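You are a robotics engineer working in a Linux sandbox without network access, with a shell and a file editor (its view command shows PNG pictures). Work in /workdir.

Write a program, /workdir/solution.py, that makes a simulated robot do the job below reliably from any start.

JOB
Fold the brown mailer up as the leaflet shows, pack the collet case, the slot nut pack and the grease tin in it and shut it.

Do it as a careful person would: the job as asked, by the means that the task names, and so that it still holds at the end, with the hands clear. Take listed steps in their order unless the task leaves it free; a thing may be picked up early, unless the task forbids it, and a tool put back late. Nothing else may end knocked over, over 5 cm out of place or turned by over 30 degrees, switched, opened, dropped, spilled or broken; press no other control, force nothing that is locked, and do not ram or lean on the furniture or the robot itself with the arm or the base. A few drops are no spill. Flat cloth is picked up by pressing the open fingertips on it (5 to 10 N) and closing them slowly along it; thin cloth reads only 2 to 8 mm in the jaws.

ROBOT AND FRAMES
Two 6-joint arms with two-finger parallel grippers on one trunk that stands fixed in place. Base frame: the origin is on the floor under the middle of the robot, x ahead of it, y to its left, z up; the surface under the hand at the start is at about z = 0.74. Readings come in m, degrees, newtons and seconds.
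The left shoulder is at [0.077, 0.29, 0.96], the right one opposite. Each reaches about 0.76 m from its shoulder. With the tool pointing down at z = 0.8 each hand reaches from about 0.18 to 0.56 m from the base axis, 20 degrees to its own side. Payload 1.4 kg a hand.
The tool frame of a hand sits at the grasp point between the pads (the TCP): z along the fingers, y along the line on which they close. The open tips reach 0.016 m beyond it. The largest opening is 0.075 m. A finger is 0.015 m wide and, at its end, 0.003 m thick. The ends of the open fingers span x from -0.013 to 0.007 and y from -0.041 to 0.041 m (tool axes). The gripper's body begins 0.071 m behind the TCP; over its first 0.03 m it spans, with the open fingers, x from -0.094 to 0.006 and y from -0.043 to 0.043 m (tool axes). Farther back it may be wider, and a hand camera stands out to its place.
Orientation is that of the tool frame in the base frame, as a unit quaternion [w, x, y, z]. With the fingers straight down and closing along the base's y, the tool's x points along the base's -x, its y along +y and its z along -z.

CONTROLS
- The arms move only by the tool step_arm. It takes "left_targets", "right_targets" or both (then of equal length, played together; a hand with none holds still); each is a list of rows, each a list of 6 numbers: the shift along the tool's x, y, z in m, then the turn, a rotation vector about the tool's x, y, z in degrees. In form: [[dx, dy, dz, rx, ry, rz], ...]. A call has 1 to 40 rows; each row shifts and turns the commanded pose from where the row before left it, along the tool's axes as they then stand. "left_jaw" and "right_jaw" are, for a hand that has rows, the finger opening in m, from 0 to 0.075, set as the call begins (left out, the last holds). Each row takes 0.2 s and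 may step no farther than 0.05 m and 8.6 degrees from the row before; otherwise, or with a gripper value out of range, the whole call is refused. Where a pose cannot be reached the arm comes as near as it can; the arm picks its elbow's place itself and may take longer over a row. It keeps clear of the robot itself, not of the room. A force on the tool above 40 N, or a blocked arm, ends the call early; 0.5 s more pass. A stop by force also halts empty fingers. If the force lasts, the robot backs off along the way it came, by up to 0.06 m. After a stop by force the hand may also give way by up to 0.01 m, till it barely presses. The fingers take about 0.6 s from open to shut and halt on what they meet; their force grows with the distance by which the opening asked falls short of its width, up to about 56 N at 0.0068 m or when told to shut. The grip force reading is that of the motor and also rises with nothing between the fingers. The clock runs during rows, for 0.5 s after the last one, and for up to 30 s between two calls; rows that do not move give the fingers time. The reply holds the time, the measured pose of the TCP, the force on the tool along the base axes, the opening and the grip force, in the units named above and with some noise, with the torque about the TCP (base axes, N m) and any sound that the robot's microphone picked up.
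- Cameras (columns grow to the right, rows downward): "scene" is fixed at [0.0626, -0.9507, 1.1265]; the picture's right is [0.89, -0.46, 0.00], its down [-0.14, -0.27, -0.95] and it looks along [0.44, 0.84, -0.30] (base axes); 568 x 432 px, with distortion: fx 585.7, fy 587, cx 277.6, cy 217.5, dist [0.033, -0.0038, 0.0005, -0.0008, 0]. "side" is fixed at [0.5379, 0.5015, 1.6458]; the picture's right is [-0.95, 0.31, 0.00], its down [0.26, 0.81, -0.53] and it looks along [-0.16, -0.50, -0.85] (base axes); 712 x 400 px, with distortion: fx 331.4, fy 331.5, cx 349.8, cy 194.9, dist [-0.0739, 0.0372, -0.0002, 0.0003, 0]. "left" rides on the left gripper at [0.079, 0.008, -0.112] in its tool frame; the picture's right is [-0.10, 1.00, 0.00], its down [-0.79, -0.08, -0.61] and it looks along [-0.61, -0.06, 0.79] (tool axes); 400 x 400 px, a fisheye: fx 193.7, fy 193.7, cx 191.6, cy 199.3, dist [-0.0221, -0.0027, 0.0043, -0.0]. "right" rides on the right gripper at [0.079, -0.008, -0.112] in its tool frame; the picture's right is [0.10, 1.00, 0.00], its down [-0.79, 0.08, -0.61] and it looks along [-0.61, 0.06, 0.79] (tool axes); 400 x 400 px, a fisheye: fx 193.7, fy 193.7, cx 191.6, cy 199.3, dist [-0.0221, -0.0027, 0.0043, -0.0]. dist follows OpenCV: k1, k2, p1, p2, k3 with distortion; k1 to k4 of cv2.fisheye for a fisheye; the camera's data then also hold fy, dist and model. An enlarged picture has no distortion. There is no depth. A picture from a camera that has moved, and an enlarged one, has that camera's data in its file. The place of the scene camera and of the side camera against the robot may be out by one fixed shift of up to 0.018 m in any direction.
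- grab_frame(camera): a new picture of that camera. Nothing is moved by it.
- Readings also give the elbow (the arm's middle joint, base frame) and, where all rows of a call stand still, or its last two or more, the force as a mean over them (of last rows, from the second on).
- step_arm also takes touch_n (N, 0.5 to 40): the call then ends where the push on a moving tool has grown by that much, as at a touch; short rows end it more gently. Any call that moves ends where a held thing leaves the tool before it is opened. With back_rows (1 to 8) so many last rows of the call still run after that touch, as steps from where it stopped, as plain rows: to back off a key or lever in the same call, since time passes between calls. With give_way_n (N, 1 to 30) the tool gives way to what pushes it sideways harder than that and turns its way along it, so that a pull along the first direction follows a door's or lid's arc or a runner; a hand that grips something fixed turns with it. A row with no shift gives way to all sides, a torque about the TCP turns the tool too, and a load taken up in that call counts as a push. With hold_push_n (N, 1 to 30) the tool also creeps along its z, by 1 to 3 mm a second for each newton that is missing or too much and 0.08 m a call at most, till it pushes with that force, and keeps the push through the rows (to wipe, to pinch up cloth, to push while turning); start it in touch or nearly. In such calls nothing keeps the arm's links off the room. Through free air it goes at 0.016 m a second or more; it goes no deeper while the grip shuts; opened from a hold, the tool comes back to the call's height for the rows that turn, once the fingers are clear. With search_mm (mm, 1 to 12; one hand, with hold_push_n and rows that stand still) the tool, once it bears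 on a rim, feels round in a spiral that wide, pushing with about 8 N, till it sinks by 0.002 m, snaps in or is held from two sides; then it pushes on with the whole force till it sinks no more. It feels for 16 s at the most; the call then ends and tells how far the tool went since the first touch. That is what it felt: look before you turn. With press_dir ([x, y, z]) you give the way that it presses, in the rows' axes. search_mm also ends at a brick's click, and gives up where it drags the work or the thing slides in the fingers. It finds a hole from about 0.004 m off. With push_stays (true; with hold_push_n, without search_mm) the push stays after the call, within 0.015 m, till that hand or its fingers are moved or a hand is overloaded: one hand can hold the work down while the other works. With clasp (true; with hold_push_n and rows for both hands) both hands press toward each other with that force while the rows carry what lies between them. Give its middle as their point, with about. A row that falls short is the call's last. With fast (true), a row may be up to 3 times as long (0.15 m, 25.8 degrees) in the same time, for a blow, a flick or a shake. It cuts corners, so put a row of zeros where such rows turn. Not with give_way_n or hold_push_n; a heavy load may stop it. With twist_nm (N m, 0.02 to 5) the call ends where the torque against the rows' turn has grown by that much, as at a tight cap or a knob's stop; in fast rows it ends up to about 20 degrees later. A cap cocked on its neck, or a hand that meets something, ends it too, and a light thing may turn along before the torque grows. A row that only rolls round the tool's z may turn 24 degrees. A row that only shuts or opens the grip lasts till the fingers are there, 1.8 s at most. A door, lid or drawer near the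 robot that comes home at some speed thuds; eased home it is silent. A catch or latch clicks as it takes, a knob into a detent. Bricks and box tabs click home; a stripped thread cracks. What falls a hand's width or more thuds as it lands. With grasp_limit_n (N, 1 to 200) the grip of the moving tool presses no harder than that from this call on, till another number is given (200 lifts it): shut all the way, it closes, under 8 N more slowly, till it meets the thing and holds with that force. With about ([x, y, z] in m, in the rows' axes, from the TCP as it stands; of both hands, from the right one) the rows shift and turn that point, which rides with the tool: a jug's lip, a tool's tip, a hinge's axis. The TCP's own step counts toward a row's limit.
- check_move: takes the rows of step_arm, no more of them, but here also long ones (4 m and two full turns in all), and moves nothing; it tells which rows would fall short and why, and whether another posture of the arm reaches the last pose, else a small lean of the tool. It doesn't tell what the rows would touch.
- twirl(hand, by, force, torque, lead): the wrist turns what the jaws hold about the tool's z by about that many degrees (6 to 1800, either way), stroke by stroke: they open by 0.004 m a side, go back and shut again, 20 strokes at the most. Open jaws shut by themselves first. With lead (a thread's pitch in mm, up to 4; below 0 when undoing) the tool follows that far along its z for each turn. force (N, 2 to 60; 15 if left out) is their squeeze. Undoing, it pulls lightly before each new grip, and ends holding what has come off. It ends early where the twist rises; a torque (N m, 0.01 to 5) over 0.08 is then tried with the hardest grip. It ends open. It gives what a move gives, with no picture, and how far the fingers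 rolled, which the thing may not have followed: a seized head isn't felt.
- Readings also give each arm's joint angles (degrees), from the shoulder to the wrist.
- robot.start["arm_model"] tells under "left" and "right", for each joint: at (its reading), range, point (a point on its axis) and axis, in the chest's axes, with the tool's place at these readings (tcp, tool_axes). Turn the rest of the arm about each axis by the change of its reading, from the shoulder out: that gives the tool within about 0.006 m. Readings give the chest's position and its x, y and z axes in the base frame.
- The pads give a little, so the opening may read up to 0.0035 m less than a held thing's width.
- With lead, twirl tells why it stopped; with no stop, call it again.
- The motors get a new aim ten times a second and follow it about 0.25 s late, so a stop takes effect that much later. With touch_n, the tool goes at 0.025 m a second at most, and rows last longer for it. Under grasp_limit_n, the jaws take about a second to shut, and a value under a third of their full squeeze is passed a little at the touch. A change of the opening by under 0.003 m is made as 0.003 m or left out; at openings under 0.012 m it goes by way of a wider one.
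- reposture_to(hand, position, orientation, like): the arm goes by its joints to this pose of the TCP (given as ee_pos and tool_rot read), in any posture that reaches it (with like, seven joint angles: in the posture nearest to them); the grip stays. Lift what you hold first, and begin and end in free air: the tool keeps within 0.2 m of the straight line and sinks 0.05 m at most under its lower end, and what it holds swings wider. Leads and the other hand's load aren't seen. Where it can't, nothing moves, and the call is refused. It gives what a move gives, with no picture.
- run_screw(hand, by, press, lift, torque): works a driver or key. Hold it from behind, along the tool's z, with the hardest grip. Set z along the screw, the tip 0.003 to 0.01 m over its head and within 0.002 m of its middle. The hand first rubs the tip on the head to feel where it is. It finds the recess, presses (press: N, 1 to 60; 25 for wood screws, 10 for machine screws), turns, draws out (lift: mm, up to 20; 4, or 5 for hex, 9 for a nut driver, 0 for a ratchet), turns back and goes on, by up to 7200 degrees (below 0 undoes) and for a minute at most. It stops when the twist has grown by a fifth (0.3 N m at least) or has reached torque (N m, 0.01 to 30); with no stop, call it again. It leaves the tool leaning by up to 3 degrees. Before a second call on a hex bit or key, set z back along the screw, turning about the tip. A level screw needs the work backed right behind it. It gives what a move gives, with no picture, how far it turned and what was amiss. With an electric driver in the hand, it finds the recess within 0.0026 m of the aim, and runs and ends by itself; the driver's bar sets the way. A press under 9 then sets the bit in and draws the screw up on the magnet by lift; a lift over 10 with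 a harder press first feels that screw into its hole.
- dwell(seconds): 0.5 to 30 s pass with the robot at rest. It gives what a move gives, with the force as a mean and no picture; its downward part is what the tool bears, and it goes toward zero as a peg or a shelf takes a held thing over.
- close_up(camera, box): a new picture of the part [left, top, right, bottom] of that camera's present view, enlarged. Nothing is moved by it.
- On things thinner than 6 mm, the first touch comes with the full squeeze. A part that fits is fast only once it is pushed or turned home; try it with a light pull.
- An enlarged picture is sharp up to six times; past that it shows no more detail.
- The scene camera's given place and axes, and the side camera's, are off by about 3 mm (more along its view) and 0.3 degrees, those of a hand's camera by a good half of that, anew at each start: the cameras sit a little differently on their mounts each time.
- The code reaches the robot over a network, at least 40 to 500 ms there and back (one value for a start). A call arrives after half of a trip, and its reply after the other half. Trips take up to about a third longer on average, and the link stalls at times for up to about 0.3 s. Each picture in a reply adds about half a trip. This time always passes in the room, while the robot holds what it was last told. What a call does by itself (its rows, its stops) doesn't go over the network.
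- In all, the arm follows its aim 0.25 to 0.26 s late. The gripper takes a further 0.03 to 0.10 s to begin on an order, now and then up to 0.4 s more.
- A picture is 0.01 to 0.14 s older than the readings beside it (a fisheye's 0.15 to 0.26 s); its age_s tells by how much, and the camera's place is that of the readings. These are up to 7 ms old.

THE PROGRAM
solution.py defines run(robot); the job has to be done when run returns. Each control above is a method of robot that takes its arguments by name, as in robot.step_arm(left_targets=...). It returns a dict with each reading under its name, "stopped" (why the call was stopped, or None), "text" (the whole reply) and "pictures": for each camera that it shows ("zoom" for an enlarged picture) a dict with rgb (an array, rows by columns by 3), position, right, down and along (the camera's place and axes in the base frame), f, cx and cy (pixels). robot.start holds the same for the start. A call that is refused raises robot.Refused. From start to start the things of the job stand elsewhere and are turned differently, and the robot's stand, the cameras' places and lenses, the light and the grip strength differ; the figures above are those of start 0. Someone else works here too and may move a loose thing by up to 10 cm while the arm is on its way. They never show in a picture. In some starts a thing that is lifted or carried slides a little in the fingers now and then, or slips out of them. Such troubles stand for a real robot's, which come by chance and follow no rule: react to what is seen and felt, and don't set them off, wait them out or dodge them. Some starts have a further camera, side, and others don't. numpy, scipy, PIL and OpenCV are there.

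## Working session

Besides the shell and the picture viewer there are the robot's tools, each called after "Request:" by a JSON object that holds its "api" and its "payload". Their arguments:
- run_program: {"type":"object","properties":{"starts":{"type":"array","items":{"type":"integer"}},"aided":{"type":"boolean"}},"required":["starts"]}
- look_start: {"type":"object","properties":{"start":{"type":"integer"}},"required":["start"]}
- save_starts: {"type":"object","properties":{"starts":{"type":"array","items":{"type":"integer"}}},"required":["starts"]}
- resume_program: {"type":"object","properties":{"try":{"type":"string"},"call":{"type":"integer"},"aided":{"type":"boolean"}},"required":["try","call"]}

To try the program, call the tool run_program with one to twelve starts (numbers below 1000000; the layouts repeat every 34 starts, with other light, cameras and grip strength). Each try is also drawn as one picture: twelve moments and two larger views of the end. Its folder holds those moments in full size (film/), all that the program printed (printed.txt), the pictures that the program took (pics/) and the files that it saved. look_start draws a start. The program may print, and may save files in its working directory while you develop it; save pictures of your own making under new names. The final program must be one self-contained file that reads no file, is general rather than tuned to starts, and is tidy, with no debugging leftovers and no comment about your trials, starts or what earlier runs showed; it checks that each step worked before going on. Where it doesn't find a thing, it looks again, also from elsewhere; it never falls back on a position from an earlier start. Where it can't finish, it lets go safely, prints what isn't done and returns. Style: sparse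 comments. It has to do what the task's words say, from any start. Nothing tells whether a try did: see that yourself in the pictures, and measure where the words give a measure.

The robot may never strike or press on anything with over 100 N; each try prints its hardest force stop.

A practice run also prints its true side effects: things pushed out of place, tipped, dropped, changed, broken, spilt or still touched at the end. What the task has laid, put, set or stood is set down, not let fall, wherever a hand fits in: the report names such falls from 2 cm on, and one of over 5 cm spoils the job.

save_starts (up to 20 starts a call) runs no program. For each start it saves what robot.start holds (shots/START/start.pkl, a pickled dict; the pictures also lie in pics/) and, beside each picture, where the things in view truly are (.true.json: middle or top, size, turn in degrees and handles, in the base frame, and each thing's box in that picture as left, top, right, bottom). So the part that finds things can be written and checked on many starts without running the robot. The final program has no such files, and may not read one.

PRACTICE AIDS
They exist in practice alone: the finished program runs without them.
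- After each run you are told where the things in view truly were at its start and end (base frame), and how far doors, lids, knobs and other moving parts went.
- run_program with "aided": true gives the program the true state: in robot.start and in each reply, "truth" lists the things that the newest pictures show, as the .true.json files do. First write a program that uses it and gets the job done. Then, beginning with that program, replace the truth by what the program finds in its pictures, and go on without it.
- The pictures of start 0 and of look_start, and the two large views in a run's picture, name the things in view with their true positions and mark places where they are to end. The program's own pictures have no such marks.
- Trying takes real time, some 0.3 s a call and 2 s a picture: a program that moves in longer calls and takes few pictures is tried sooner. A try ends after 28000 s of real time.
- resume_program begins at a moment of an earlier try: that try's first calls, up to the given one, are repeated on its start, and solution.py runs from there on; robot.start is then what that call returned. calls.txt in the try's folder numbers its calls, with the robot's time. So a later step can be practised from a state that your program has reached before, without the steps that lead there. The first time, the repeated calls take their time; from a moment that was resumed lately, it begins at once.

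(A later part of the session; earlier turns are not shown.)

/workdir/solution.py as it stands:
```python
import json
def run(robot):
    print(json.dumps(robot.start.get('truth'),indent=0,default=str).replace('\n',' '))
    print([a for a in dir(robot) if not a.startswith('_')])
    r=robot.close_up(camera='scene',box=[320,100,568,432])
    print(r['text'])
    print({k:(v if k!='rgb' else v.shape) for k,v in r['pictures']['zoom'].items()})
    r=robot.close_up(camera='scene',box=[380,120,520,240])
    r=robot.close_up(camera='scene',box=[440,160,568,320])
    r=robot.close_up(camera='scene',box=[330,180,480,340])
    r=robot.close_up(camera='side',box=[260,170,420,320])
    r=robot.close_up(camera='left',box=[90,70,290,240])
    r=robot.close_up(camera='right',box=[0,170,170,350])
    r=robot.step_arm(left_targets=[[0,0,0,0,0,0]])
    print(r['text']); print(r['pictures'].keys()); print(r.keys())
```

Request:
{"api": "run_program", "payload": {"starts": [0], "aided": true}}

```text
start 0: the program ran to its end; ended at 6 s after 8 calls; force stops 0; side effects: none; picture: runs/003_start0/film.png
truly, at the start (base frame, m): brown mailer middle [0.486, 0.077, 0.741], turned 42.0 degrees; collet case middle [0.41, -0.392, 0.75], turned -61.0 degrees; brown mailer inside top [0.484, 0.08, 0.743], turned 42.0 degrees; slot nut pack middle [0.381, -0.187, 0.751], turned 89.0 degrees; grease tin middle [0.581, 0.349, 0.749], turned -111.0 degrees; brown mailer left inner wall middle [0.354, -0.043, 0.741], turned to 0.0 degrees (shut 90.0, open 0.0); brown mailer left wall top middle [0.375, -0.024, 0.741], turned to 0.0 degrees (shut 90.0, open 0.0); brown mailer left outer wall middle [0.398, -0.004, 0.741], turned to -0.0 degrees (shut 90.0, open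 0.0); brown mailer left lid wing middle [0.303, 0.128, 0.741], turned to 0.0 degrees (shut 90.0, open 0.0); brown mailer left front ear middle [0.456, -0.058, 0.741], turned to -0.0 degrees (shut 90.0, open 0.0); brown mailer left back ear middle [0.349, 0.059, 0.741], turned to 0.0 degrees (shut 90.0, open 0.0); brown mailer lid middle [0.379, 0.195, 0.741], turned to -0.0 degrees (shut 90.0, open 0.0); brown mailer tuck flap middle [0.328, 0.251, 0.741], turned to -0.0 degrees (shut 90.0, open 0.0); brown mailer back wall middle [0.432, 0.137, 0.741], turned to -0.0 degrees (shut 90.0, open 0.0); brown mailer right lid wing middle [0.453, 0.264, 0.741], turned to 0.0 degrees (shut 90.0, open 0.0); brown mailer front wall middle [0.54, 0.018, 0.741], turned to 0.0 degrees (shut 90.0, open 0.0)
truly, at the end (base frame, m): brown mailer middle [0.486, 0.077, 0.741], turned 42.0 degrees; collet case middle [0.41, -0.392, 0.75], turned -61.0 degrees; brown mailer inside top [0.484, 0.08, 0.743], turned 42.0 degrees; slot nut pack middle [0.381, -0.187, 0.751], turned 89.0 degrees; grease tin middle [0.581, 0.349, 0.749], turned -111.0 degrees; brown mailer left inner wall middle [0.354, -0.043, 0.741], turned to 0.0 degrees (shut 90.0, open 0.0); brown mailer left wall top middle [0.375, -0.024, 0.741], turned to 0.0 degrees (shut 90.0, open 0.0); brown mailer left outer wall middle [0.398, -0.004, 0.741], turned to -0.0 degrees (shut 90.0, open 0.0); brown mailer left lid wing middle [0.303, 0.128, 0.741], turned to 0.0 degrees (shut 90.0, open 0.0); brown mailer left front ear middle [0.456, -0.058, 0.741], turned to -0.0 degrees (shut 90.0, open 0.0); brown mailer left back ear middle [0.349, 0.059, 0.741], turned to 0.0 degrees (shut 90.0, open 0.0); brown mailer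 lid middle [0.379, 0.195, 0.741], turned to -0.0 degrees (shut 90.0, open 0.0); brown mailer tuck flap middle [0.328, 0.251, 0.741], turned to -0.0 degrees (shut 90.0, open 0.0); brown mailer back wall middle [0.432, 0.137, 0.741], turned to -0.0 degrees (shut 90.0, open 0.0); brown mailer right lid wing middle [0.453, 0.264, 0.741], turned to 0.0 degrees (shut 90.0, open 0.0); brown mailer front wall middle [0.54, 0.018, 0.741], turned to 0.0 degrees (shut 90.0, open 0.0)
truly, parts that move: brown mailer left inner wall turns from 90 (shut) to 0 (open) degrees: 0 at the start, 0 to 0 on the way, 0 at the end; brown mailer left wall top turns from 90 (shut) to 0 (open) degrees: 0 at the start, 0 to 0 on the way, 0 at the end; brown mailer left outer wall turns from 90 (shut) to 0 (open) degrees: -0 at the start, -0 to -0 on the way, -0 at the end; brown mailer left lid wing turns from 90 (shut) to 0 (open) degrees: 0 at the start, 0 to 0 on the way, 0 at the end; brown mailer left front ear turns from 90 (shut) to 0 (open) degrees: -0 at the start, -0 to -0 on the way, -0 at the end; brown mailer left back ear turns from 90 (shut) to 0 (open) degrees: 0 at the start, 0 to 0 on the way, 0 at the end; brown mailer lid turns from 90 (shut) to 0 (open) degrees: -0 at the start, -0 to -0 on the way, -0 at the end; brown mailer tuck flap turns from 90 (shut) to 0 (open) degrees: -0 at the start, -0 to -0 on the way, -0 at the end
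}, { "name": "brown mailer tuck flap", "centre": [ 0.328, 0.251, 0.741 ], "handles": [ [ 0.318, 0.262, 0.741 ] ], "moves": "turns", "axis": [ 0.74, 0.67, 0.0 ], "pivot": [ 0.344, 0.234, 0.741 ], "now": -0.0, "shut_open": [ 90.0, 0.0 ] }, { "name": "brown mailer back wall", "centre": [ 0.432, 0.137, 0.741 ], "moves": "turns", "axis": [ 0.74, 0.67, 0.0 ], "pivot": [ 0.45, 0.117, 0.741 ], "now": -0.0, "shut_open": [ 90.0, 0.0 ] }, { "name": "brown mailer right lid wing", "centre": [ 0.453, 0.264, 0.741 ], "handles": [ [ 0.458, 0.284, 0.741 ] ], "moves": "turns", "axis": [ 0.67, -0.74, 0.0 ], "pivot": [ 0.441, 0.249, 0.741 ], "now": 0.0, "shut_open": [ 90.0, 0.0 ] }, { "name": "brown mailer front wall", "centre": [ 0.54, 0.018, 0.741 ], "moves": "turns", "axis": [ -0.74, -0.67, 0.0 ], "pivot": [ 0.523, 0.037, 0.741 ], "now": 0.0, "shut_open": [ 90.0, 0.0 ] } ]
['Refused', 'start']
1.31 times; it has an f, cx and cy of its own
{'position': array([ 0.0626, -0.9507,  1.1265]), 'right': array([ 0.8858, -0.4641,  0.    ]), 'down': array([-0.1405, -0.2681, -0.9531]), 'along': array([ 0.4423,  0.8442, -0.3027]), 'f': 770.0, 'cx': 186.4, 'cy': 153.9, 'age_s': 0.082, 'rgb': (434, 568, 3)}
t: 6.2
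left_ee_pos: [0.303, 0.1378, 1.011]
left_tool_rot: [-0.007, 0.001, 1.0, 0.012]
left_wrist_force: [0.7, 0.9, 0.3]
left_mean force: [-0.12, -0.19, -0.09]
left_moment: [0.02, 0.03, 0.03]
left_width: 0.075
left_gripper_force: 0.1
left_joint angles: [29.9, 14.4, 0.0, 81.5, 85.5, 90.8, 29.8]
left_elbow: [0.134, 0.2569, 1.2161]
right_ee_pos: [0.3069, -0.1332, 0.9532]
right_tool_rot: [0.002, 0.0, 1.0, 0.009]
right_wrist_force: [-0.9, 0.0, -0.4]
right_mean force: [0.07, -0.21, -0.27]
right_moment: [0.01, 0.06, 0.0]
right_width: 0.075
right_gripper_force: 0.0
right_joint angles: [29.5, 13.3, 0.0, 95.7, 70.2, 89.3, 29.5]
right_elbow: [0.13, -0.2599, 1.2171]
left joints allow a turn about the tool's z of: [150.0, -90.0]
chest position: [-0.0002, -0.0, 0.9599]
chest axes: [[1.0, 0.0, 0.0], [0.0, 1.0, 0.0], [0.0, 0.0, 1.0]]
dict_keys([])
dict_keys(['stopped', 'text', 't', 'left_ee_pos', 'left_tool_rot', 'left_wrist_force', 'left_mean force', 'left_moment', 'left_width', 'left_gripper_force', 'left_joint angles', 'left_elbow', 'right_ee_pos', 'right_tool_rot', 'right_wrist_force', 'right_mean force', 'right_moment', 'right_width', 'right_gripper_force', 'right_joint angles', 'right_elbow', "left joints allow a turn about the tool's z of", 'chest position', 'chest axes', 'truth', 'pictures'])
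```

View /workdir/tmp/left0.png

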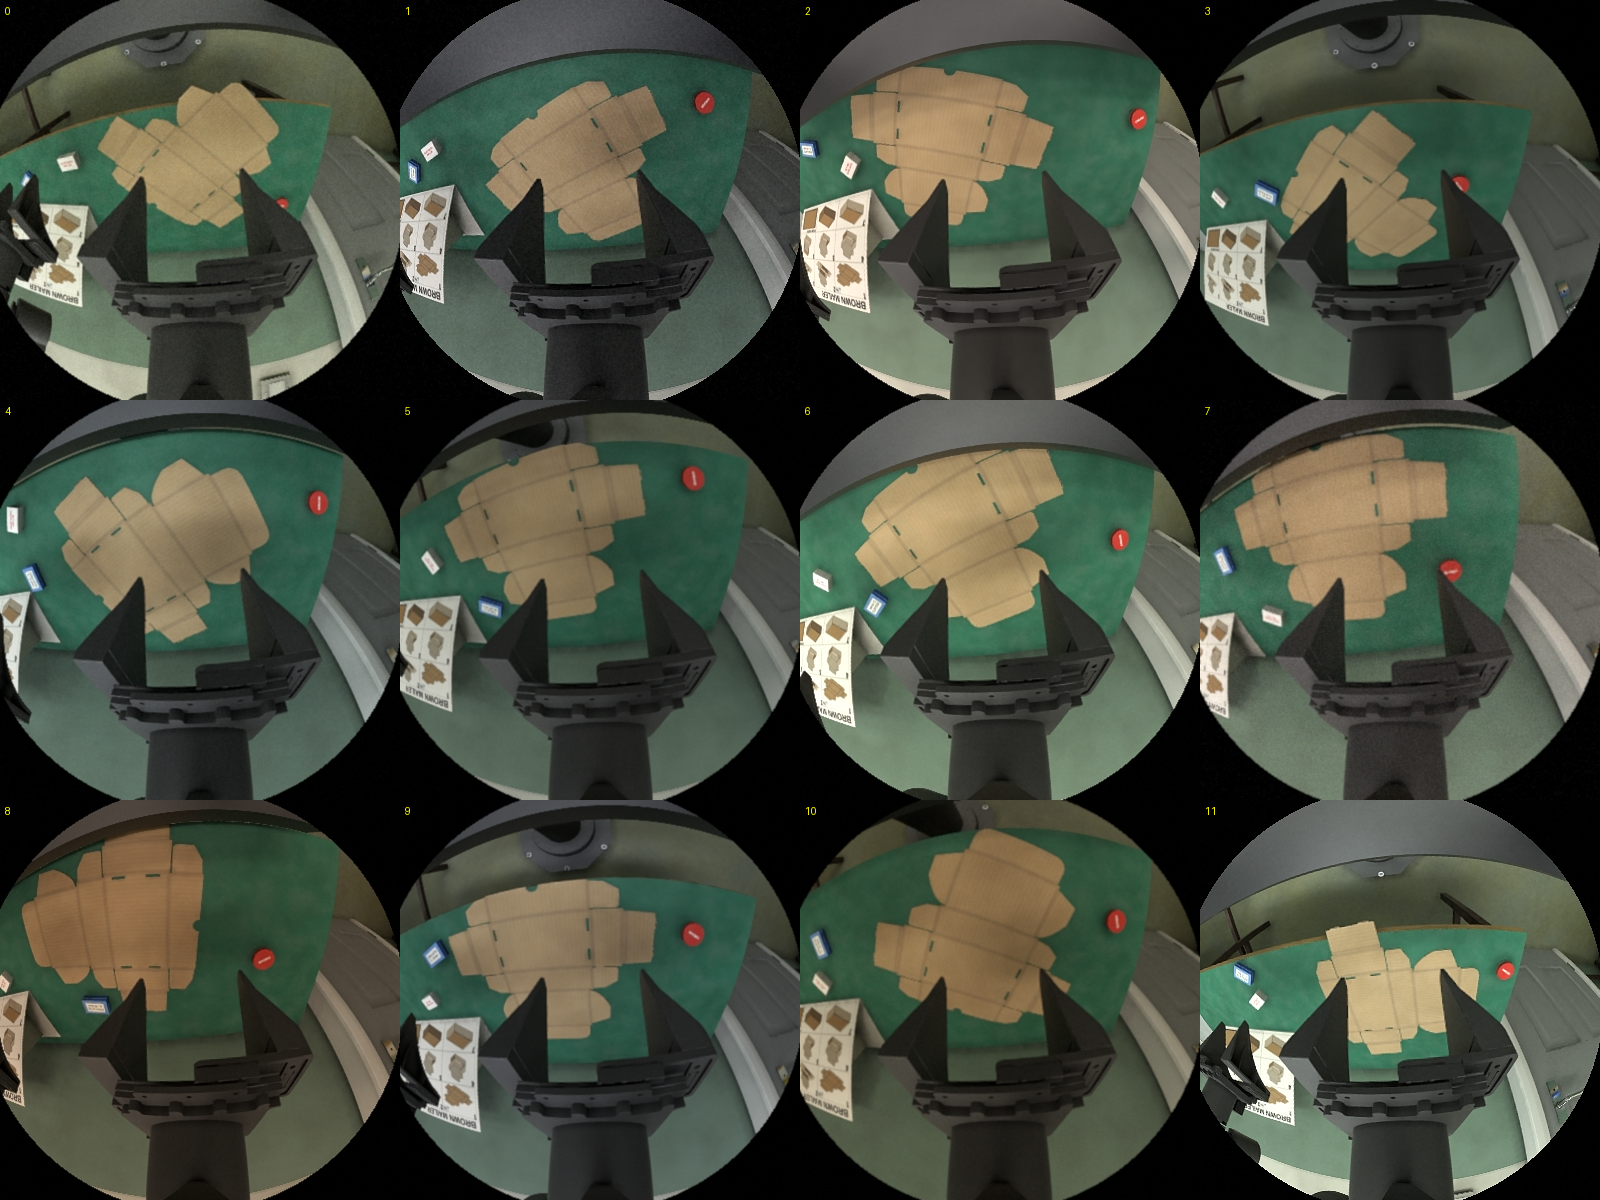

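View /workdir/tmp/side0.png

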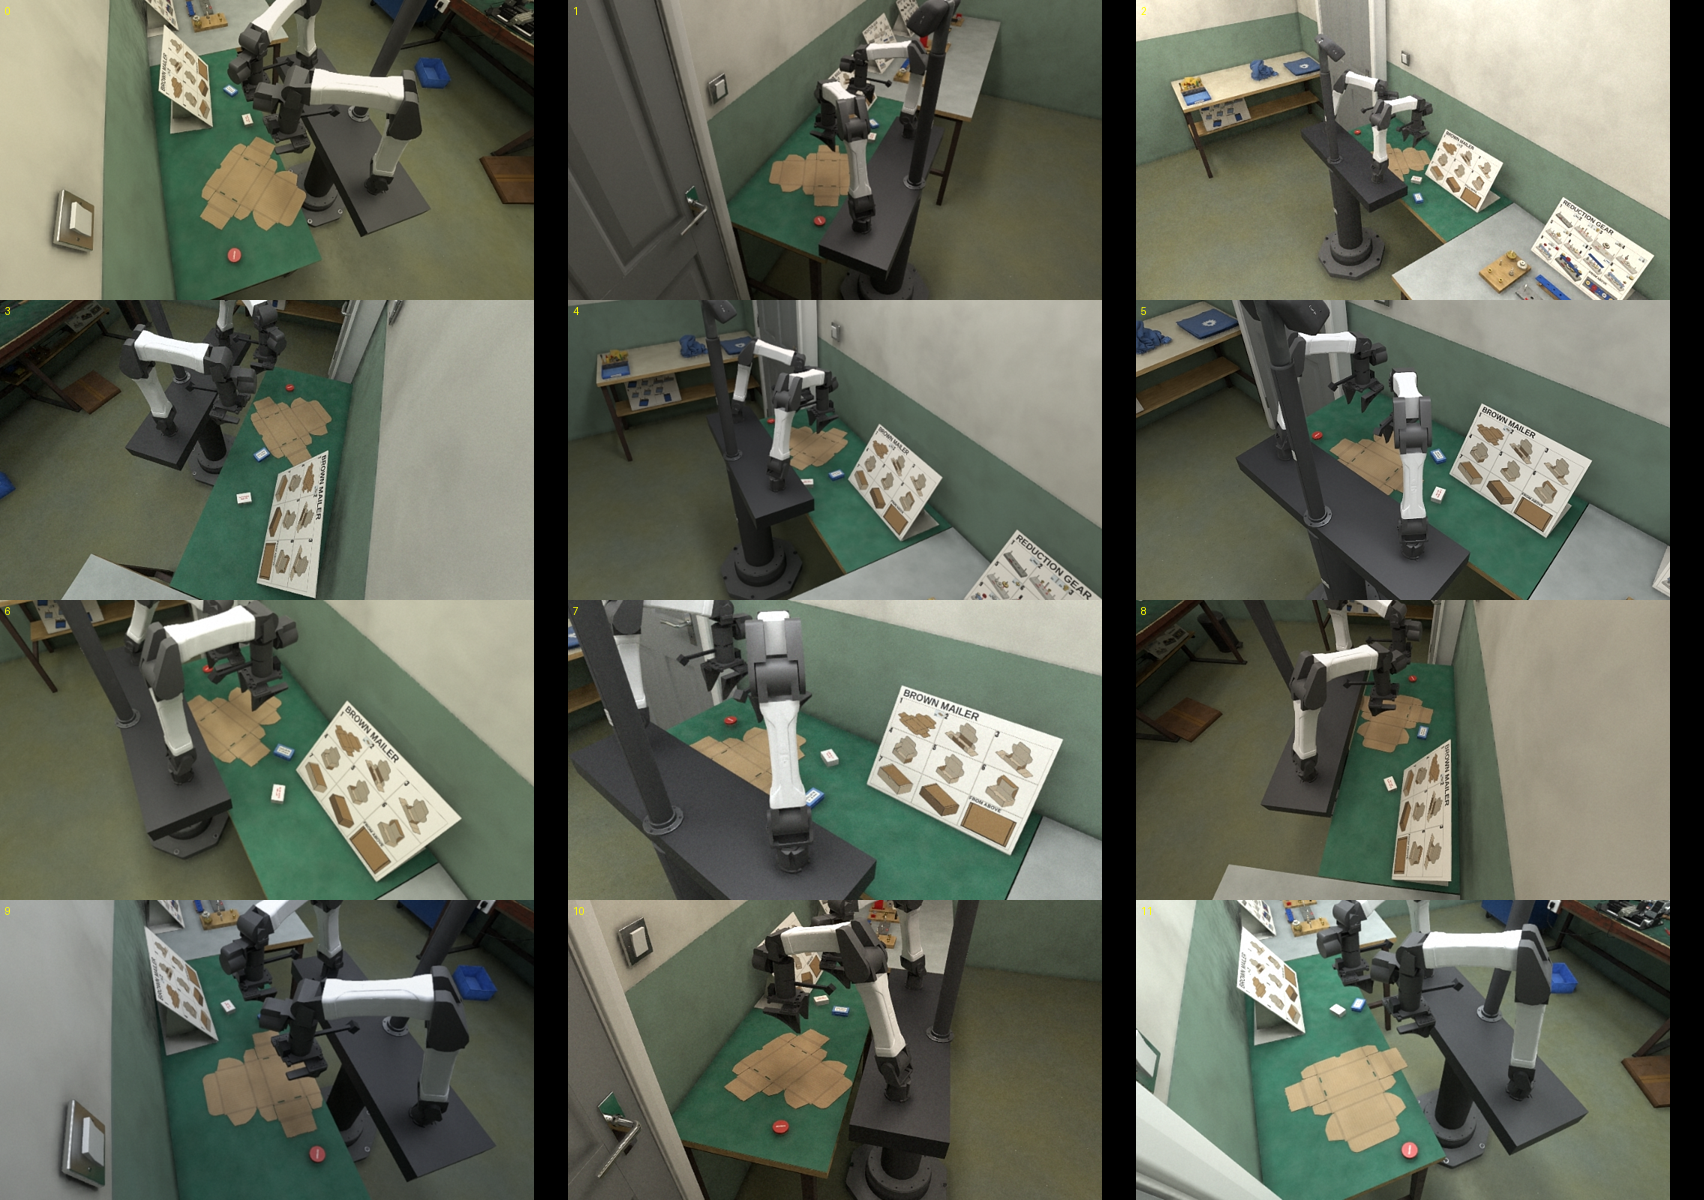

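```bash
cd /workdir; ls -R runs/003_start0 | head -60; cat runs/003_start0/calls.txt | cut -c1-200; python3 - <<'E'
from PIL import Image
import glob
fs=sorted(glob.glob('runs/003_start0/pics/*zoom*.png'))
print(fs,[Image.open(f).size for f in fs])
W=Image.new('RGB',(1850,900))
for f,p in zip(fs[1:],[(0,0),(570,0),(1140,0),(0,440),(720,440),(1130,440)]): W.paste(Image.open(f),p)
W.save('tmp/a.png')
E
```

```text
runs/003_start0:
calls.txt
film
film.png
pics
printed.txt
solution.py

runs/003_start0/film:
00_0s.png
01_0s.png
02_0s.png
03_6s.png
04_6s.png
05_6s.png
06_6s.png
07_6s.png
08_6s.png
09_6s.png
10_6s.png
11_6s.png

runs/003_start0/pics:
000_left.json
000_left.png
000_right.json
000_right.png
000_scene.json
000_scene.png
000_side.json
000_side.png
001_zoom.json
001_zoom.png
002_zoom.json
002_zoom.png
003_zoom.json
003_zoom.png
004_zoom.json
004_zoom.png
005_zoom.json
005_zoom.png
006_zoom.json
006_zoom.png
007_zoom.json
007_zoom.png
1 0.3 s close_up
2 1.1 s close_up
3 1.8 s close_up
4 2.5 s close_up
5 3.2 s close_up
6 3.9 s close_up
7 4.7 s close_up
8 6.2 s step_arm
['runs/003_start0/pics/001_zoom.png', 'runs/003_start0/pics/002_zoom.png', 'runs/003_start0/pics/003_zoom.png', 'runs/003_start0/pics/004_zoom.png', 'runs/003_start0/pics/005_zoom.png', 'runs/003_start0/pics/006_zoom.png', 'runs/003_start0/pics/007_zoom.png'] [(568, 434), (568, 434), (568, 434), (568, 434), (712, 398), (400, 400), (400, 400)]
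```

View /workdir/tmp/a.png

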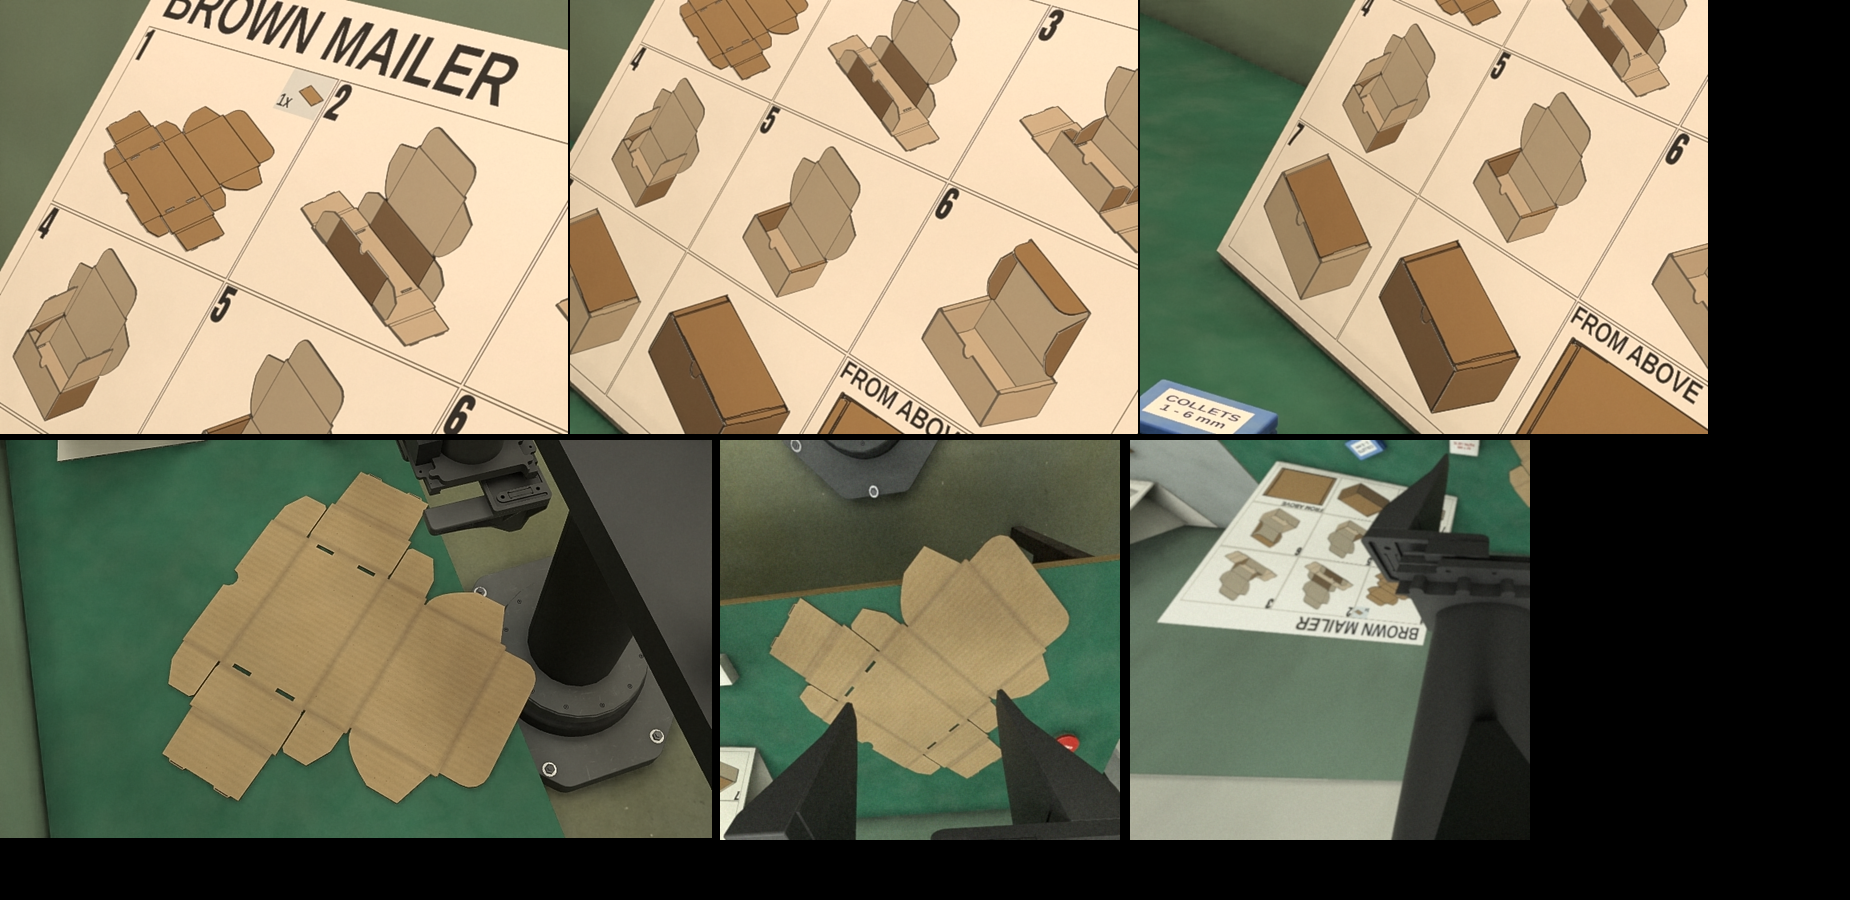

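```bash
cd /workdir; cat > tmp/geo.py <<'E'
import json,glob,numpy as np,collections
acc=collections.defaultdict(list)
for s in range(34):
    th={}
    for f in glob.glob(f'shots/{s}/pics/*.true.json'):
        for t in json.load(open(f))['things']: th[t['name']]=t
    m=th['brown mailer']; c=np.array(m['centre'])
    # refine yaw
    a=np.radians(m['yaw'])
    if 'brown mailer tuck flap' in th:
        d=np.array(th['brown mailer tuck flap']['handles'][0])-c; a=np.arctan2(d[1],d[0])-np.pi/2
    R=np.array([[np.cos(a),-np.sin(a),0],[np.sin(a),np.cos(a),0],[0,0,1]])
    for n,t in th.items():
        if n.startswith('brown mailer '):
            for k in ('centre','pivot','top'):
                if k in t: acc[n,k].append(R.T@(np.array(t[k])-c))
            if 'handles' in t: acc[n,'handle'].append(R.T@(np.array(t['handles'][0])-c))
            if 'axis' in t: acc[n,'axis'].append(R.T@np.array(t['axis'])/1000)
for k in sorted(acc): print(k,len(acc[k]),np.round(np.mean(acc[k],0)*1000,1))
E
python3 tmp/geo.py
cat > tmp/rect.py <<'E'
import json,numpy as np,cv2
j=json.load(open('runs/003_start0/pics/005_zoom.json')); im=cv2.imread('runs/003_start0/pics/005_zoom.png')
a=np.radians(42.2); c=np.array([.486,.077,.743])
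S=3000
u,v=np.meshgrid(np.arange(-.23*S,.23*S)/S,-np.arange(-.29*S,.14*S)/S)
P=c+u[...,None]*np.array([np.cos(a),np.sin(a),0])+v[...,None]*np.array([-np.sin(a),np.cos(a),0])
d=P-np.array(j['position']); z=d@j['along']
x=d@j['right']/z*j['f']+j['cx']; y=d@j['down']/z*j['f']+j['cy']
o=cv2.remap(im,x.astype('f4'),y.astype('f4'),cv2.INTER_CUBIC)
for k in range(-20,30,2):
    X=int((k/100+.23)*S); Y=int((.29-k/100)*S)
    cv2.line(o,(X,0),(X,15),(255,255,255)); cv2.putText(o,str(k),(X-10,30),0,.4,(255,255,255))
    cv2.line(o,(0,Y),(15,Y),(255,255,255)); cv2.putText(o,str(k),(18,Y+4),0,.4,(255,255,255))
cv2.imwrite('tmp/a.png',o)
E
python3 tmp/rect.py
```

```text
('brown mailer back wall', 'axis') 31 [ 1. -0.  0.]
('brown mailer back wall', 'centre') 31 [ 0.  80.8  0. ]
('brown mailer back wall', 'pivot') 31 [-0. 54.  0.]
('brown mailer front wall', 'axis') 28 [-1. -0.  0.]
('brown mailer front wall', 'centre') 28 [  0.1 -80.2   0. ]
('brown mailer front wall', 'pivot') 28 [  0.1 -53.9   0. ]
('brown mailer inside', 'top') 34 [0.1 4.1 2. ]
('brown mailer left back ear', 'axis') 27 [0. 1. 0.]
('brown mailer left back ear', 'centre') 27 [-113.5   79.1    0. ]
('brown mailer left back ear', 'handle') 27 [-132.    75.3    0. ]
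('brown mailer left back ear', 'pivot') 27 [-90.   81.3   0. ]
('brown mailer left front ear', 'axis') 31 [-0.  1.  0.]
('brown mailer left front ear', 'centre') 31 [-113.4  -79.2    0. ]
('brown mailer left front ear', 'handle') 31 [-131.9  -75.1    0. ]
('brown mailer left front ear', 'pivot') 31 [-89.9 -81.2   0. ]
('brown mailer left inner wall', 'axis') 29 [0. 1. 0.]
('brown mailer left inner wall', 'centre') 29 [-1.79e+02  1.00e-01  0.00e+00]
('brown mailer left inner wall', 'handle') 29 [-1.974e+02  1.000e-01  0.000e+00]
('brown mailer left inner wall', 'pivot') 29 [-1.531e+02  1.000e-01  0.000e+00]
('brown mailer left lid wing', 'axis') 21 [0. 1. 0.]
('brown mailer left lid wing', 'centre') 21 [-101.2  160.7    0. ]
('brown mailer left lid wing', 'handle') 21 [-117.8  172.1    0. ]
('brown mailer left lid wing', 'pivot') 21 [-81.9 157.9   0. ]
('brown mailer left outer wall', 'axis') 32 [0. 1. 0.]
('brown mailer left outer wall', 'centre') 32 [-1.2e+02  1.0e-01  0.0e+00]
('brown mailer left outer wall', 'pivot') 32 [-93.2   0.    0. ]
('brown mailer left wall top', 'axis') 29 [0. 1. 0.]
('brown mailer left wall top', 'centre') 29 [-1.499e+02 -1.000e-01  0.000e+00]
('brown mailer left wall top', 'pivot') 29 [-1.463e+02  1.000e-01  0.000e+00]
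('brown mailer lid', 'axis') 19 [ 1. -0.  0.]
('brown mailer lid', 'centre') 19 [ -0.  159.5   0. ]
('brown mailer lid', 'pivot') 19 [-1.000e-01  1.071e+02  0.000e+00]
('brown mailer right back ear', 'axis') 17 [ 0. -1.  0.]
('brown mailer right back ear', 'centre') 17 [113.4  79.3   0. ]
('brown mailer right back ear', 'handle') 17 [131.9  75.4   0. ]
('brown mailer right back ear', 'pivot') 17 [89.7 81.3  0. ]
('brown mailer right front ear', 'axis') 21 [ 0. -1.  0.]
('brown mailer right front ear', 'centre') 21 [113.6 -79.1   0. ]
('brown mailer right front ear', 'handle') 21 [132.  -75.1   0. ]
('brown mailer right front ear', 'pivot') 21 [ 89.9 -81.    0. ]
('brown mailer right inner wall', 'axis') 18 [ 0. -1.  0.]
('brown mailer right inner wall', 'centre') 18 [179.2   0.2   0. ]
('brown mailer right inner wall', 'handle') 18 [197.4   0.2   0. ]
('brown mailer right inner wall', 'pivot') 18 [153.1   0.2   0. ]
('brown mailer right lid wing', 'axis') 13 [-0. -1.  0.]
('brown mailer right lid wing', 'centre') 13 [101.1 160.8   0. ]
('brown mailer right lid wing', 'handle') 13 [117.8 172.1   0. ]
('brown mailer right lid wing', 'pivot') 13 [ 81.8 157.9   0. ]
('brown mailer right outer wall', 'axis') 24 [ 0. -1.  0.]
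('brown mailer right outer wall', 'centre') 24 [1.2e+02 1.0e-01 0.0e+00]
('brown mailer right outer wall', 'pivot') 24 [93.3  0.2  0. ]
('brown mailer right wall top', 'axis') 20 [ 0. -1.  0.]
('brown mailer right wall top', 'centre') 20 [149.9   0.    0. ]
('brown mailer right wall top', 'pivot') 20 [146.3   0.    0. ]
('brown mailer tuck flap', 'axis') 12 [ 1. -0.  0.]
('brown mailer tuck flap', 'centre') 12 [-2.000e-01  2.349e+02  0.000e+00]
('brown mailer tuck flap', 'handle') 12 [  0.  249.8   0. ]
('brown mailer tuck flap', 'pivot') 12 [ -0.  211.7   0. ]
```

View /workdir/tmp/a.png

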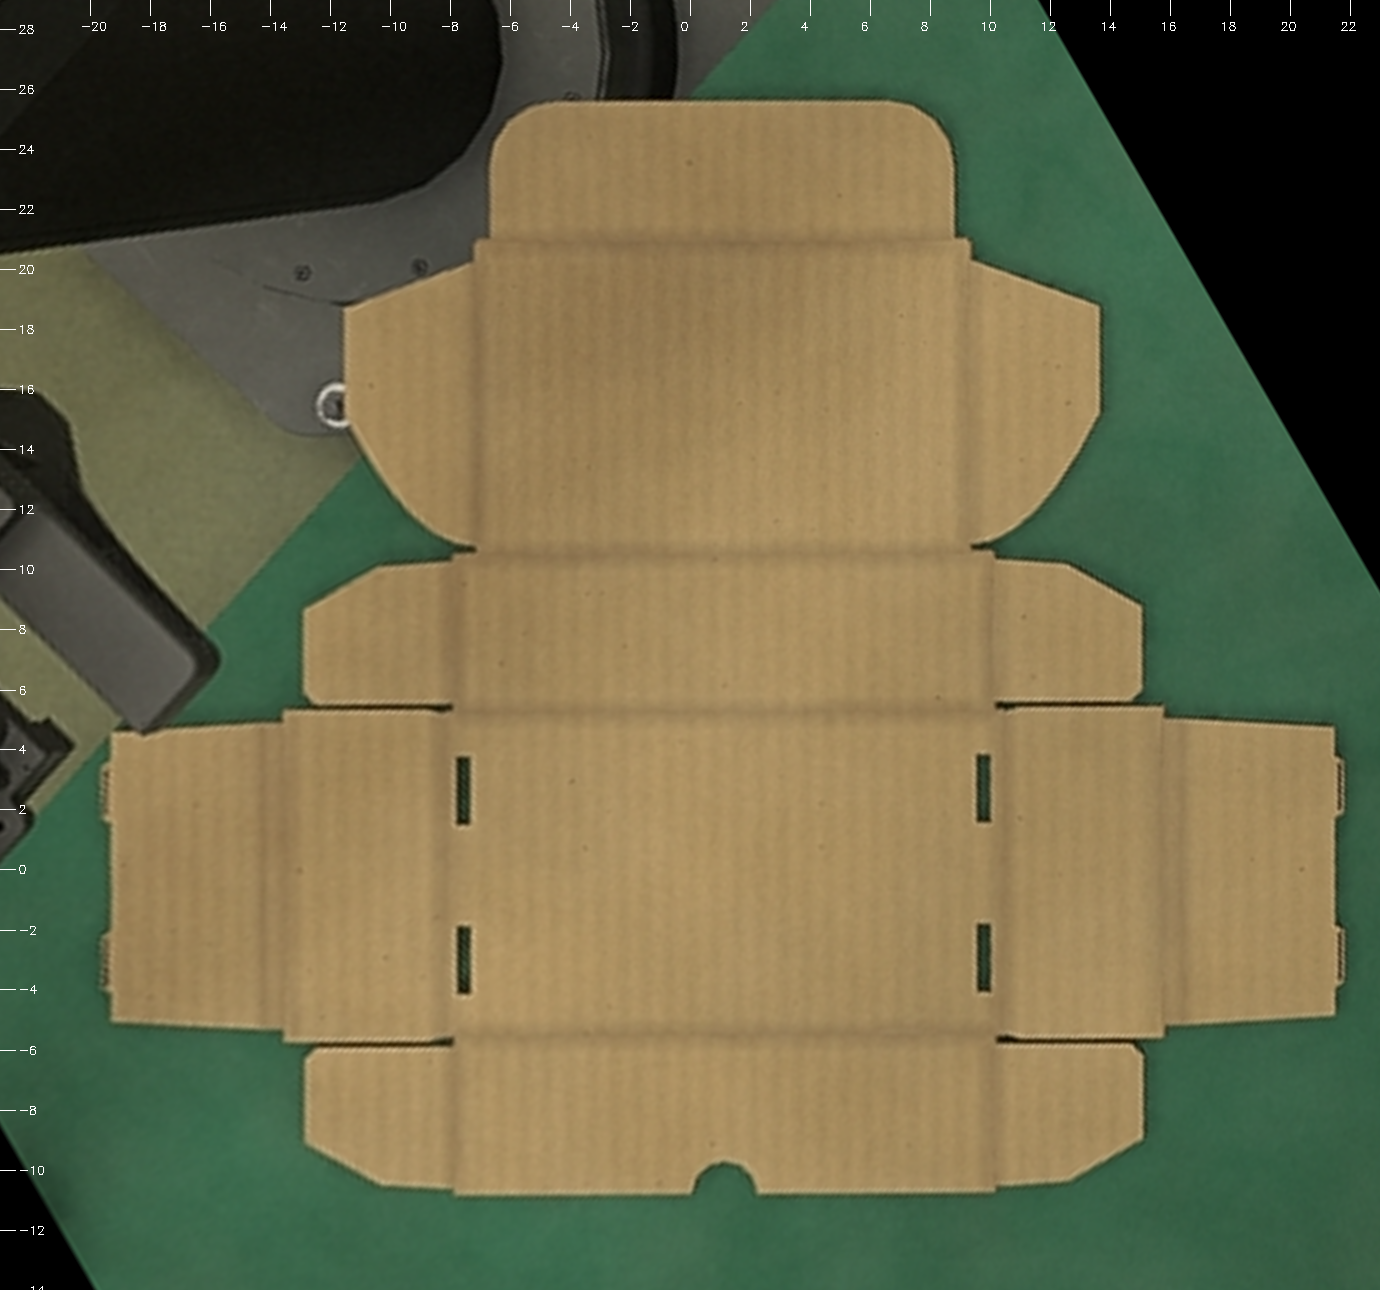

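```bash
cd /workdir; mkdir -p dev; cat > dev/lib0.py <<'E'
import json, pickle, time
import numpy as np, cv2
from scipy.spatial.transform import Rotation as Rot
np.set_printoptions(precision=4, suppress=True, linewidth=200)
A = np.array
def q2R(q): return Rot.from_quat([q[1], q[2], q[3], q[0]]).as_matrix()
def R2q(R):
    q = Rot.from_matrix(R).as_quat(); return [q[3], q[0], q[1], q[2]]
def rv(v): return Rot.from_rotvec(np.radians(v)).as_matrix()
def logR(R): return np.degrees(Rot.from_matrix(R).as_rotvec())
def Rz(a): return rv([0, 0, a])
def Rx(a): return rv([a, 0, 0])
def Ry(a): return rv([0, a, 0])
DOWN = np.diag([-1., 1, -1])
class Bot:
    def __init__(s, robot):
        s.r = robot; s.last = robot.start; s.n = 0
        s.cmd = {h: s.pose(h) for h in ('left', 'right')}
    def pose(s, h): return A(s.last[h + '_ee_pos']), q2R(s.last[h + '_tool_rot'])
    def F(s, h): return A(s.last.get(h + '_mean force', s.last[h + '_wrist_force']))
    def call(s, name, **k):
        r = getattr(s.r, name)(**k); s.n += 1
        if 'left_ee_pos' in r: s.last = r
        return r
    def path(s, paths, v=0.03, w=8.0, hold=0, **k):
        """paths: {hand: [(p,R),...]} same length, absolute"""
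        hs = list(paths); cur = {h: s.cmd[h] for h in hs}; seq = {h: [] for h in hs}
        for i in range(len(paths[hs[0]])):
            n = 1
            for h in hs:
                p, R = paths[h][i]
                n = max(n, int(np.ceil(np.linalg.norm(p - cur[h][0]) / v - 1e-6)), int(np.ceil(np.linalg.norm(logR(cur[h][1].T @ R)) / w - 1e-6)))
            for h in hs:
                p, R = paths[h][i]; p0, R0 = cur[h]; d = logR(R0.T @ R)
                for j in range(1, n + 1): seq[h].append((p0 + (p - p0) * j / n, R0 @ rv(d * j / n)))
                cur[h] = (A(p, float), R)
        for h in hs: seq[h] += [seq[h][-1]] * hold
        N = len(seq[hs[0]])
        for a in range(0, N, 40):
            kw = dict(k)
            for h in hs:
                rows = []; p0, R0 = s.cmd[h]
                for p, R in seq[h][a:a + 40]:
                    rows.append([float(x) for x in np.r_[R0.T @ (p - p0), logR(R0.T @ R)]]); p0, R0 = p, R
                kw[h + '_targets'] = rows; s.cmd[h] = (p0, R0)
            r = s.call('step_arm', **kw)
            if r['stopped']:
                print('  stopped:', r['stopped'])
                for h in hs: s.cmd[h] = s.pose(h)
                return r
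        return r
    def go(s, h, p, R=None, jaw=None, **k):
        if jaw is not None: k[h + '_jaw'] = jaw
        return s.path({h: [(A(p, float), s.cmd[h][1] if R is None else R)]}, **k)
    def show(s, h, tag=''):
        p, R = s.pose(h); pc, Rc = s.cmd[h]
        print(f'[{s.n}] {tag} {h[0]} p', p, 'err mm', np.round((p - pc) * 1000, 1), 'deg', np.round(logR(R @ Rc.T), 1), 'F', np.round(s.F(h), 1), 'w', s.last[h + '_width'])
    def truth(s):
        return {t['name'].replace('brown mailer ', ''): t for t in s.last.get('truth', [])}
    def ang(s):
        t = s.truth()
        m = t.get('brown mailer', {})
        return str(m.get('centre')) + f" y{m.get('yaw')} t{m.get('tilt')} " + ' '.join(''.join(w[0] for w in n.split()) + f"={x['now']:.0f}" for n, x in t.items() if 'now' in x and abs(x['now']) > 0.6)
    def zoom(s, cam, P, half):
        c = s.r.start['pictures'][cam] if cam in s.r.start.get('pictures', {}) else s.cams[cam]
        d = A(P) - c['position']; z = d @ c['along']
        x = d @ c['right'] / z * c['f'] + c['cx']; y = d @ c['down'] / z * c['f'] + c['cy']; r = half / z * c['f']
        H, W = c['rgb'].shape[:2]
        return s.call('close_up', camera=cam, box=[int(max(0, x - r)), int(max(0, y - r)), int(min(W, x + r)), int(min(H, y + r))])
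E
cat > dev/mk.sh <<'E'
#!/bin/bash
cd /workdir; cat "$@" > solution.py; python3 -m py_compile solution.py && echo ok
E
chmod +x dev/mk.sh
cat > dev/e1.py <<'E'
def run(robot):
    b = Bot(robot); h = 'right'
    P = A([0.36, -0.42, 0.90])
    c = robot.start['pictures']['scene']; d = P - c['position']; az = np.degrees(np.arctan2(d[1], d[0]))
    print(az)
    for yaw, jaw in ((az - 90, 0.075), (az, 0.075), (az, 0.0), (az - 45, 0.0), (az - 180+30, 0.04)):
        r = b.go(h, P, Rz(yaw) @ DOWN, jaw=jaw, hold=3); b.show(h); print(r['right_joint angles'])
        b.zoom('scene', P + [0, 0, 0.07], 0.11)
    print(r['text'])
    b.call('grab_frame', camera='right')
    b.go(h, [0.33, -0.28, 0.85], DOWN, jaw=0); b.show(h)
    r = b.go(h, [0.33, -0.28, 0.73], DOWN, touch_n=4, v=0.005); b.show(h); print(r['text'])
    r = b.call('step_arm', right_targets=[[0, 0, 0, 0, 0, 0]] * 3); b.show(h)
    for i in range(6):
        b.go(h, b.cmd[h][0] - [0, 0, .003], hold=3); b.show(h)
    b.zoom('scene', b.pose(h)[0], 0.05)
    for i in range(6):
        b.go(h, b.cmd[h][0] + [0, 0, .005], hold=3); b.show(h)
E
dev/mk.sh dev/lib0.py dev/e1.py
```

```text
ok
```

Request:
{"api": "run_program", "payload": {"starts": [0], "aided": true}}

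```text
start 0: the program ran to its end; ended at 54 s after 27 calls; force stops 0; side effects: none; picture: runs/004_start0/film.png
truly, at the start (base frame, m): brown mailer middle [0.486, 0.077, 0.741], turned 42.0 degrees; collet case middle [0.41, -0.392, 0.75], turned -61.0 degrees; brown mailer inside top [0.484, 0.08, 0.743], turned 42.0 degrees; slot nut pack middle [0.381, -0.187, 0.751], turned 89.0 degrees; grease tin middle [0.581, 0.349, 0.749], turned -111.0 degrees; brown mailer left inner wall middle [0.354, -0.043, 0.741], turned to 0.0 degrees (shut 90.0, open 0.0); brown mailer left wall top middle [0.375, -0.024, 0.741], turned to 0.0 degrees (shut 90.0, open 0.0); brown mailer left outer wall middle [0.398, -0.004, 0.741], turned to -0.0 degrees (shut 90.0, open 0.0); brown mailer left lid wing middle [0.303, 0.128, 0.741], turned to 0.0 degrees (shut 90.0, open 0.0); brown mailer left front ear middle [0.456, -0.058, 0.741], turned to -0.0 degrees (shut 90.0, open 0.0); brown mailer left back ear middle [0.349, 0.059, 0.741], turned to 0.0 degrees (shut 90.0, open 0.0); brown mailer lid middle [0.379, 0.195, 0.741], turned to -0.0 degrees (shut 90.0, open 0.0); brown mailer tuck flap middle [0.328, 0.251, 0.741], turned to -0.0 degrees (shut 90.0, open 0.0); brown mailer back wall middle [0.432, 0.137, 0.741], turned to -0.0 degrees (shut 90.0, open 0.0); brown mailer right lid wing middle [0.453, 0.264, 0.741], turned to 0.0 degrees (shut 90.0, open 0.0); brown mailer front wall middle [0.54, 0.018, 0.741], turned to 0.0 degrees (shut 90.0, open 0.0)
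truly, at the end (base frame, m): brown mailer middle [0.486, 0.077, 0.741], turned 42.0 degrees; collet case middle [0.41, -0.392, 0.75], turned -61.0 degrees; brown mailer inside top [0.484, 0.08, 0.743], turned 42.0 degrees; slot nut pack middle [0.381, -0.187, 0.751], turned 89.0 degrees; grease tin middle [0.581, 0.349, 0.749], turned -111.0 degrees; brown mailer left inner wall middle [0.354, -0.043, 0.741], turned to 0.0 degrees (shut 90.0, open 0.0); brown mailer left front ear middle [0.456, -0.058, 0.741], turned to -0.0 degrees (shut 90.0, open 0.0); brown mailer left wall top middle [0.375, -0.024, 0.741], turned to 0.0 degrees (shut 90.0, open 0.0); brown mailer left lid wing middle [0.303, 0.128, 0.741], turned to 0.0 degrees (shut 90.0, open 0.0); brown mailer left back ear middle [0.349, 0.059, 0.741], turned to 0.0 degrees (shut 90.0, open 0.0); brown mailer left outer wall middle [0.398, -0.004, 0.741], turned to -0.0 degrees (shut 90.0, open 0.0); brown mailer lid middle [0.379, 0.195, 0.741], turned to -0.0 degrees (shut 90.0, open 0.0); brown mailer tuck flap middle [0.328, 0.251, 0.741], turned to -0.0 degrees (shut 90.0, open 0.0); brown mailer back wall middle [0.432, 0.137, 0.741], turned to -0.0 degrees (shut 90.0, open 0.0); leaflet middle [0.606, -0.426, 0.873], turned -98.0 degrees; brown mailer right lid wing middle [0.453, 0.264, 0.741], turned to 0.0 degrees (shut 90.0, open 0.0)
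truly, parts that move: brown mailer left inner wall turns from 90 (shut) to 0 (open) degrees: 0 at the start, 0 to 0 on the way, 0 at the end; brown mailer left wall top turns from 90 (shut) to 0 (open) degrees: 0 at the start, 0 to 0 on the way, 0 at the end; brown mailer left outer wall turns from 90 (shut) to 0 (open) degrees: -0 at the start, -0 to -0 on the way, -0 at the end; brown mailer left lid wing turns from 90 (shut) to 0 (open) degrees: 0 at the start, 0 to 0 on the way, 0 at the end; brown mailer left front ear turns from 90 (shut) to 0 (open) degrees: -0 at the start, -0 to -0 on the way, -0 at the end; brown mailer left back ear turns from 90 (shut) to 0 (open) degrees: 0 at the start, 0 to 0 on the way, 0 at the end; brown mailer lid turns from 90 (shut) to 0 (open) degrees: -0 at the start, -0 to -0 on the way, -0 at the end; brown mailer tuck flap turns from 90 (shut) to 0 (open) degrees: -0 at the start, -0 to -0 on the way, -0 at the end
 w 0.0
  stopped: stopped in row 22 (right hand): the force on the tool changed by as much as was asked; the commanded pose now lies on the row's line, as far along as the tool got
[13]  r p [ 0.333  -0.2799  0.7555] err mm [0. 0. 0.] deg [0. 0. 0.] F [0.3 0.4 0.5] w 0.0
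t: 29.9
left_ee_pos: [0.303, 0.1378, 1.011]
left_tool_rot: [-0.007, 0.0, 1.0, 0.012]
left_wrist_force: [-0.5, -0.2, 0.8]
left_moment: [0.01, 0.02, 0.01]
left_width: 0.075
left_gripper_force: 0.0
left_joint angles: [29.9, 14.4, 0.0, 81.5, 85.5, 90.8, 29.8]
left_elbow: [0.134, 0.2569, 1.2161]
right_ee_pos: [0.333, -0.2799, 0.7555]
right_tool_rot: [0.004, 0.005, 1.0, 0.003]
right_wrist_force: [0.3, 0.4, 0.5]
right_moment: [-0.01, 0.03, 0.0]
right_width: 0.0
right_gripper_force: 42.7
right_joint angles: [3.4, 30.1, 0.0, 123.3, 26.1, 89.7, 4.0]
right_elbow: [0.2119, -0.291, 1.1882]
right joints allow a turn about the tool's z of: [120.0, -130.0]
chest position: [-0.0002, -0.0, 0.9599]
chest axes: [[1.0, 0.0, 0.0], [0.0, 1.0, 0.0], [0.0, 0.0, 1.0]]
stopped in row 22 (right hand): the force on the tool changed by as much as was asked; the commanded pose now lies on the row's line, as far along as the tool got
[14]  r p [ 0.333  -0.2799  0.7555] err mm [0. 0. 0.] deg [0. 0. 0.] F [0.2 0.  0.2] w 0.0
[15]  r p [ 0.3336 -0.2799  0.7552] err mm [0.6 0.  2.7] deg [-0.  -0.1 -0. ] F [-0.2 -0.4  1.5] w 0.0
[16]  r p [ 0.3336 -0.2799  0.7549] err mm [0.6 0.  5.4] deg [-0.  -0.1 -0. ] F [-0.5 -0.7  4.4] w 0.0
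[17]  r p [ 0.3336 -0.2799  0.7547] err mm [0.6 0.  8.2] deg [-0.  -0.1 -0. ] F [-1.1 -0.5  6.4] w 0.0
[18]  r p [ 0.3336 -0.2799  0.7545] err mm [ 0.6  0.  11. ] deg [-0.  -0.1 -0. ] F [-0.9 -0.4  8.9] w 0.0
[19]  r p [ 0.3336 -0.2799  0.7542] err mm [ 0.6  0.  13.7] deg [-0.  -0.1 -0. ] F [-1.7 -0.6 11.1] w 0.0
[20]  r p [ 0.3336 -0.2799  0.7541] err mm [ 0.6  0.  16.6] deg [0. 0. 0.] F [-1.6 -0.4 14.2] w 0.0
[22]  r p [ 0.3336 -0.2799  0.7545] err mm [ 0.6  0.  12. ] deg [0. 0. 0.] F [-1.4  0.  10.5] w 0.0
[23]  r p [ 0.3337 -0.2798  0.7547] err mm [0.7 0.1 7.2] deg [0. 0. 0.] F [-0.7  0.3  6.8] w 0.0
[24]  r p [ 0.3336 -0.2798  0.7552] err mm [0.6 0.1 2.7] deg [0. 0. 0.] F [-0.4  0.3  3. ] w 0.0
[25]  r p [ 0.3335 -0.2798  0.7555] err mm [ 0.5  0.1 -2. ] deg [0. 0. 0.] F [0.4 0.4 0.2] w 0.0
[26]  r p [ 0.332  -0.2802  0.7563] err mm [-1.  -0.3 -6.2] deg [ 0.   0.3 -0.1] F [ 0.3  0.2 -0.5] w 0.0
[27]  r p [ 0.3308 -0.2803  0.7615] err mm [-2.2 -0.4 -6. ] deg [0.  0.5 0. ] F [-0.1 -0.2 -0.8] w 0.0
```

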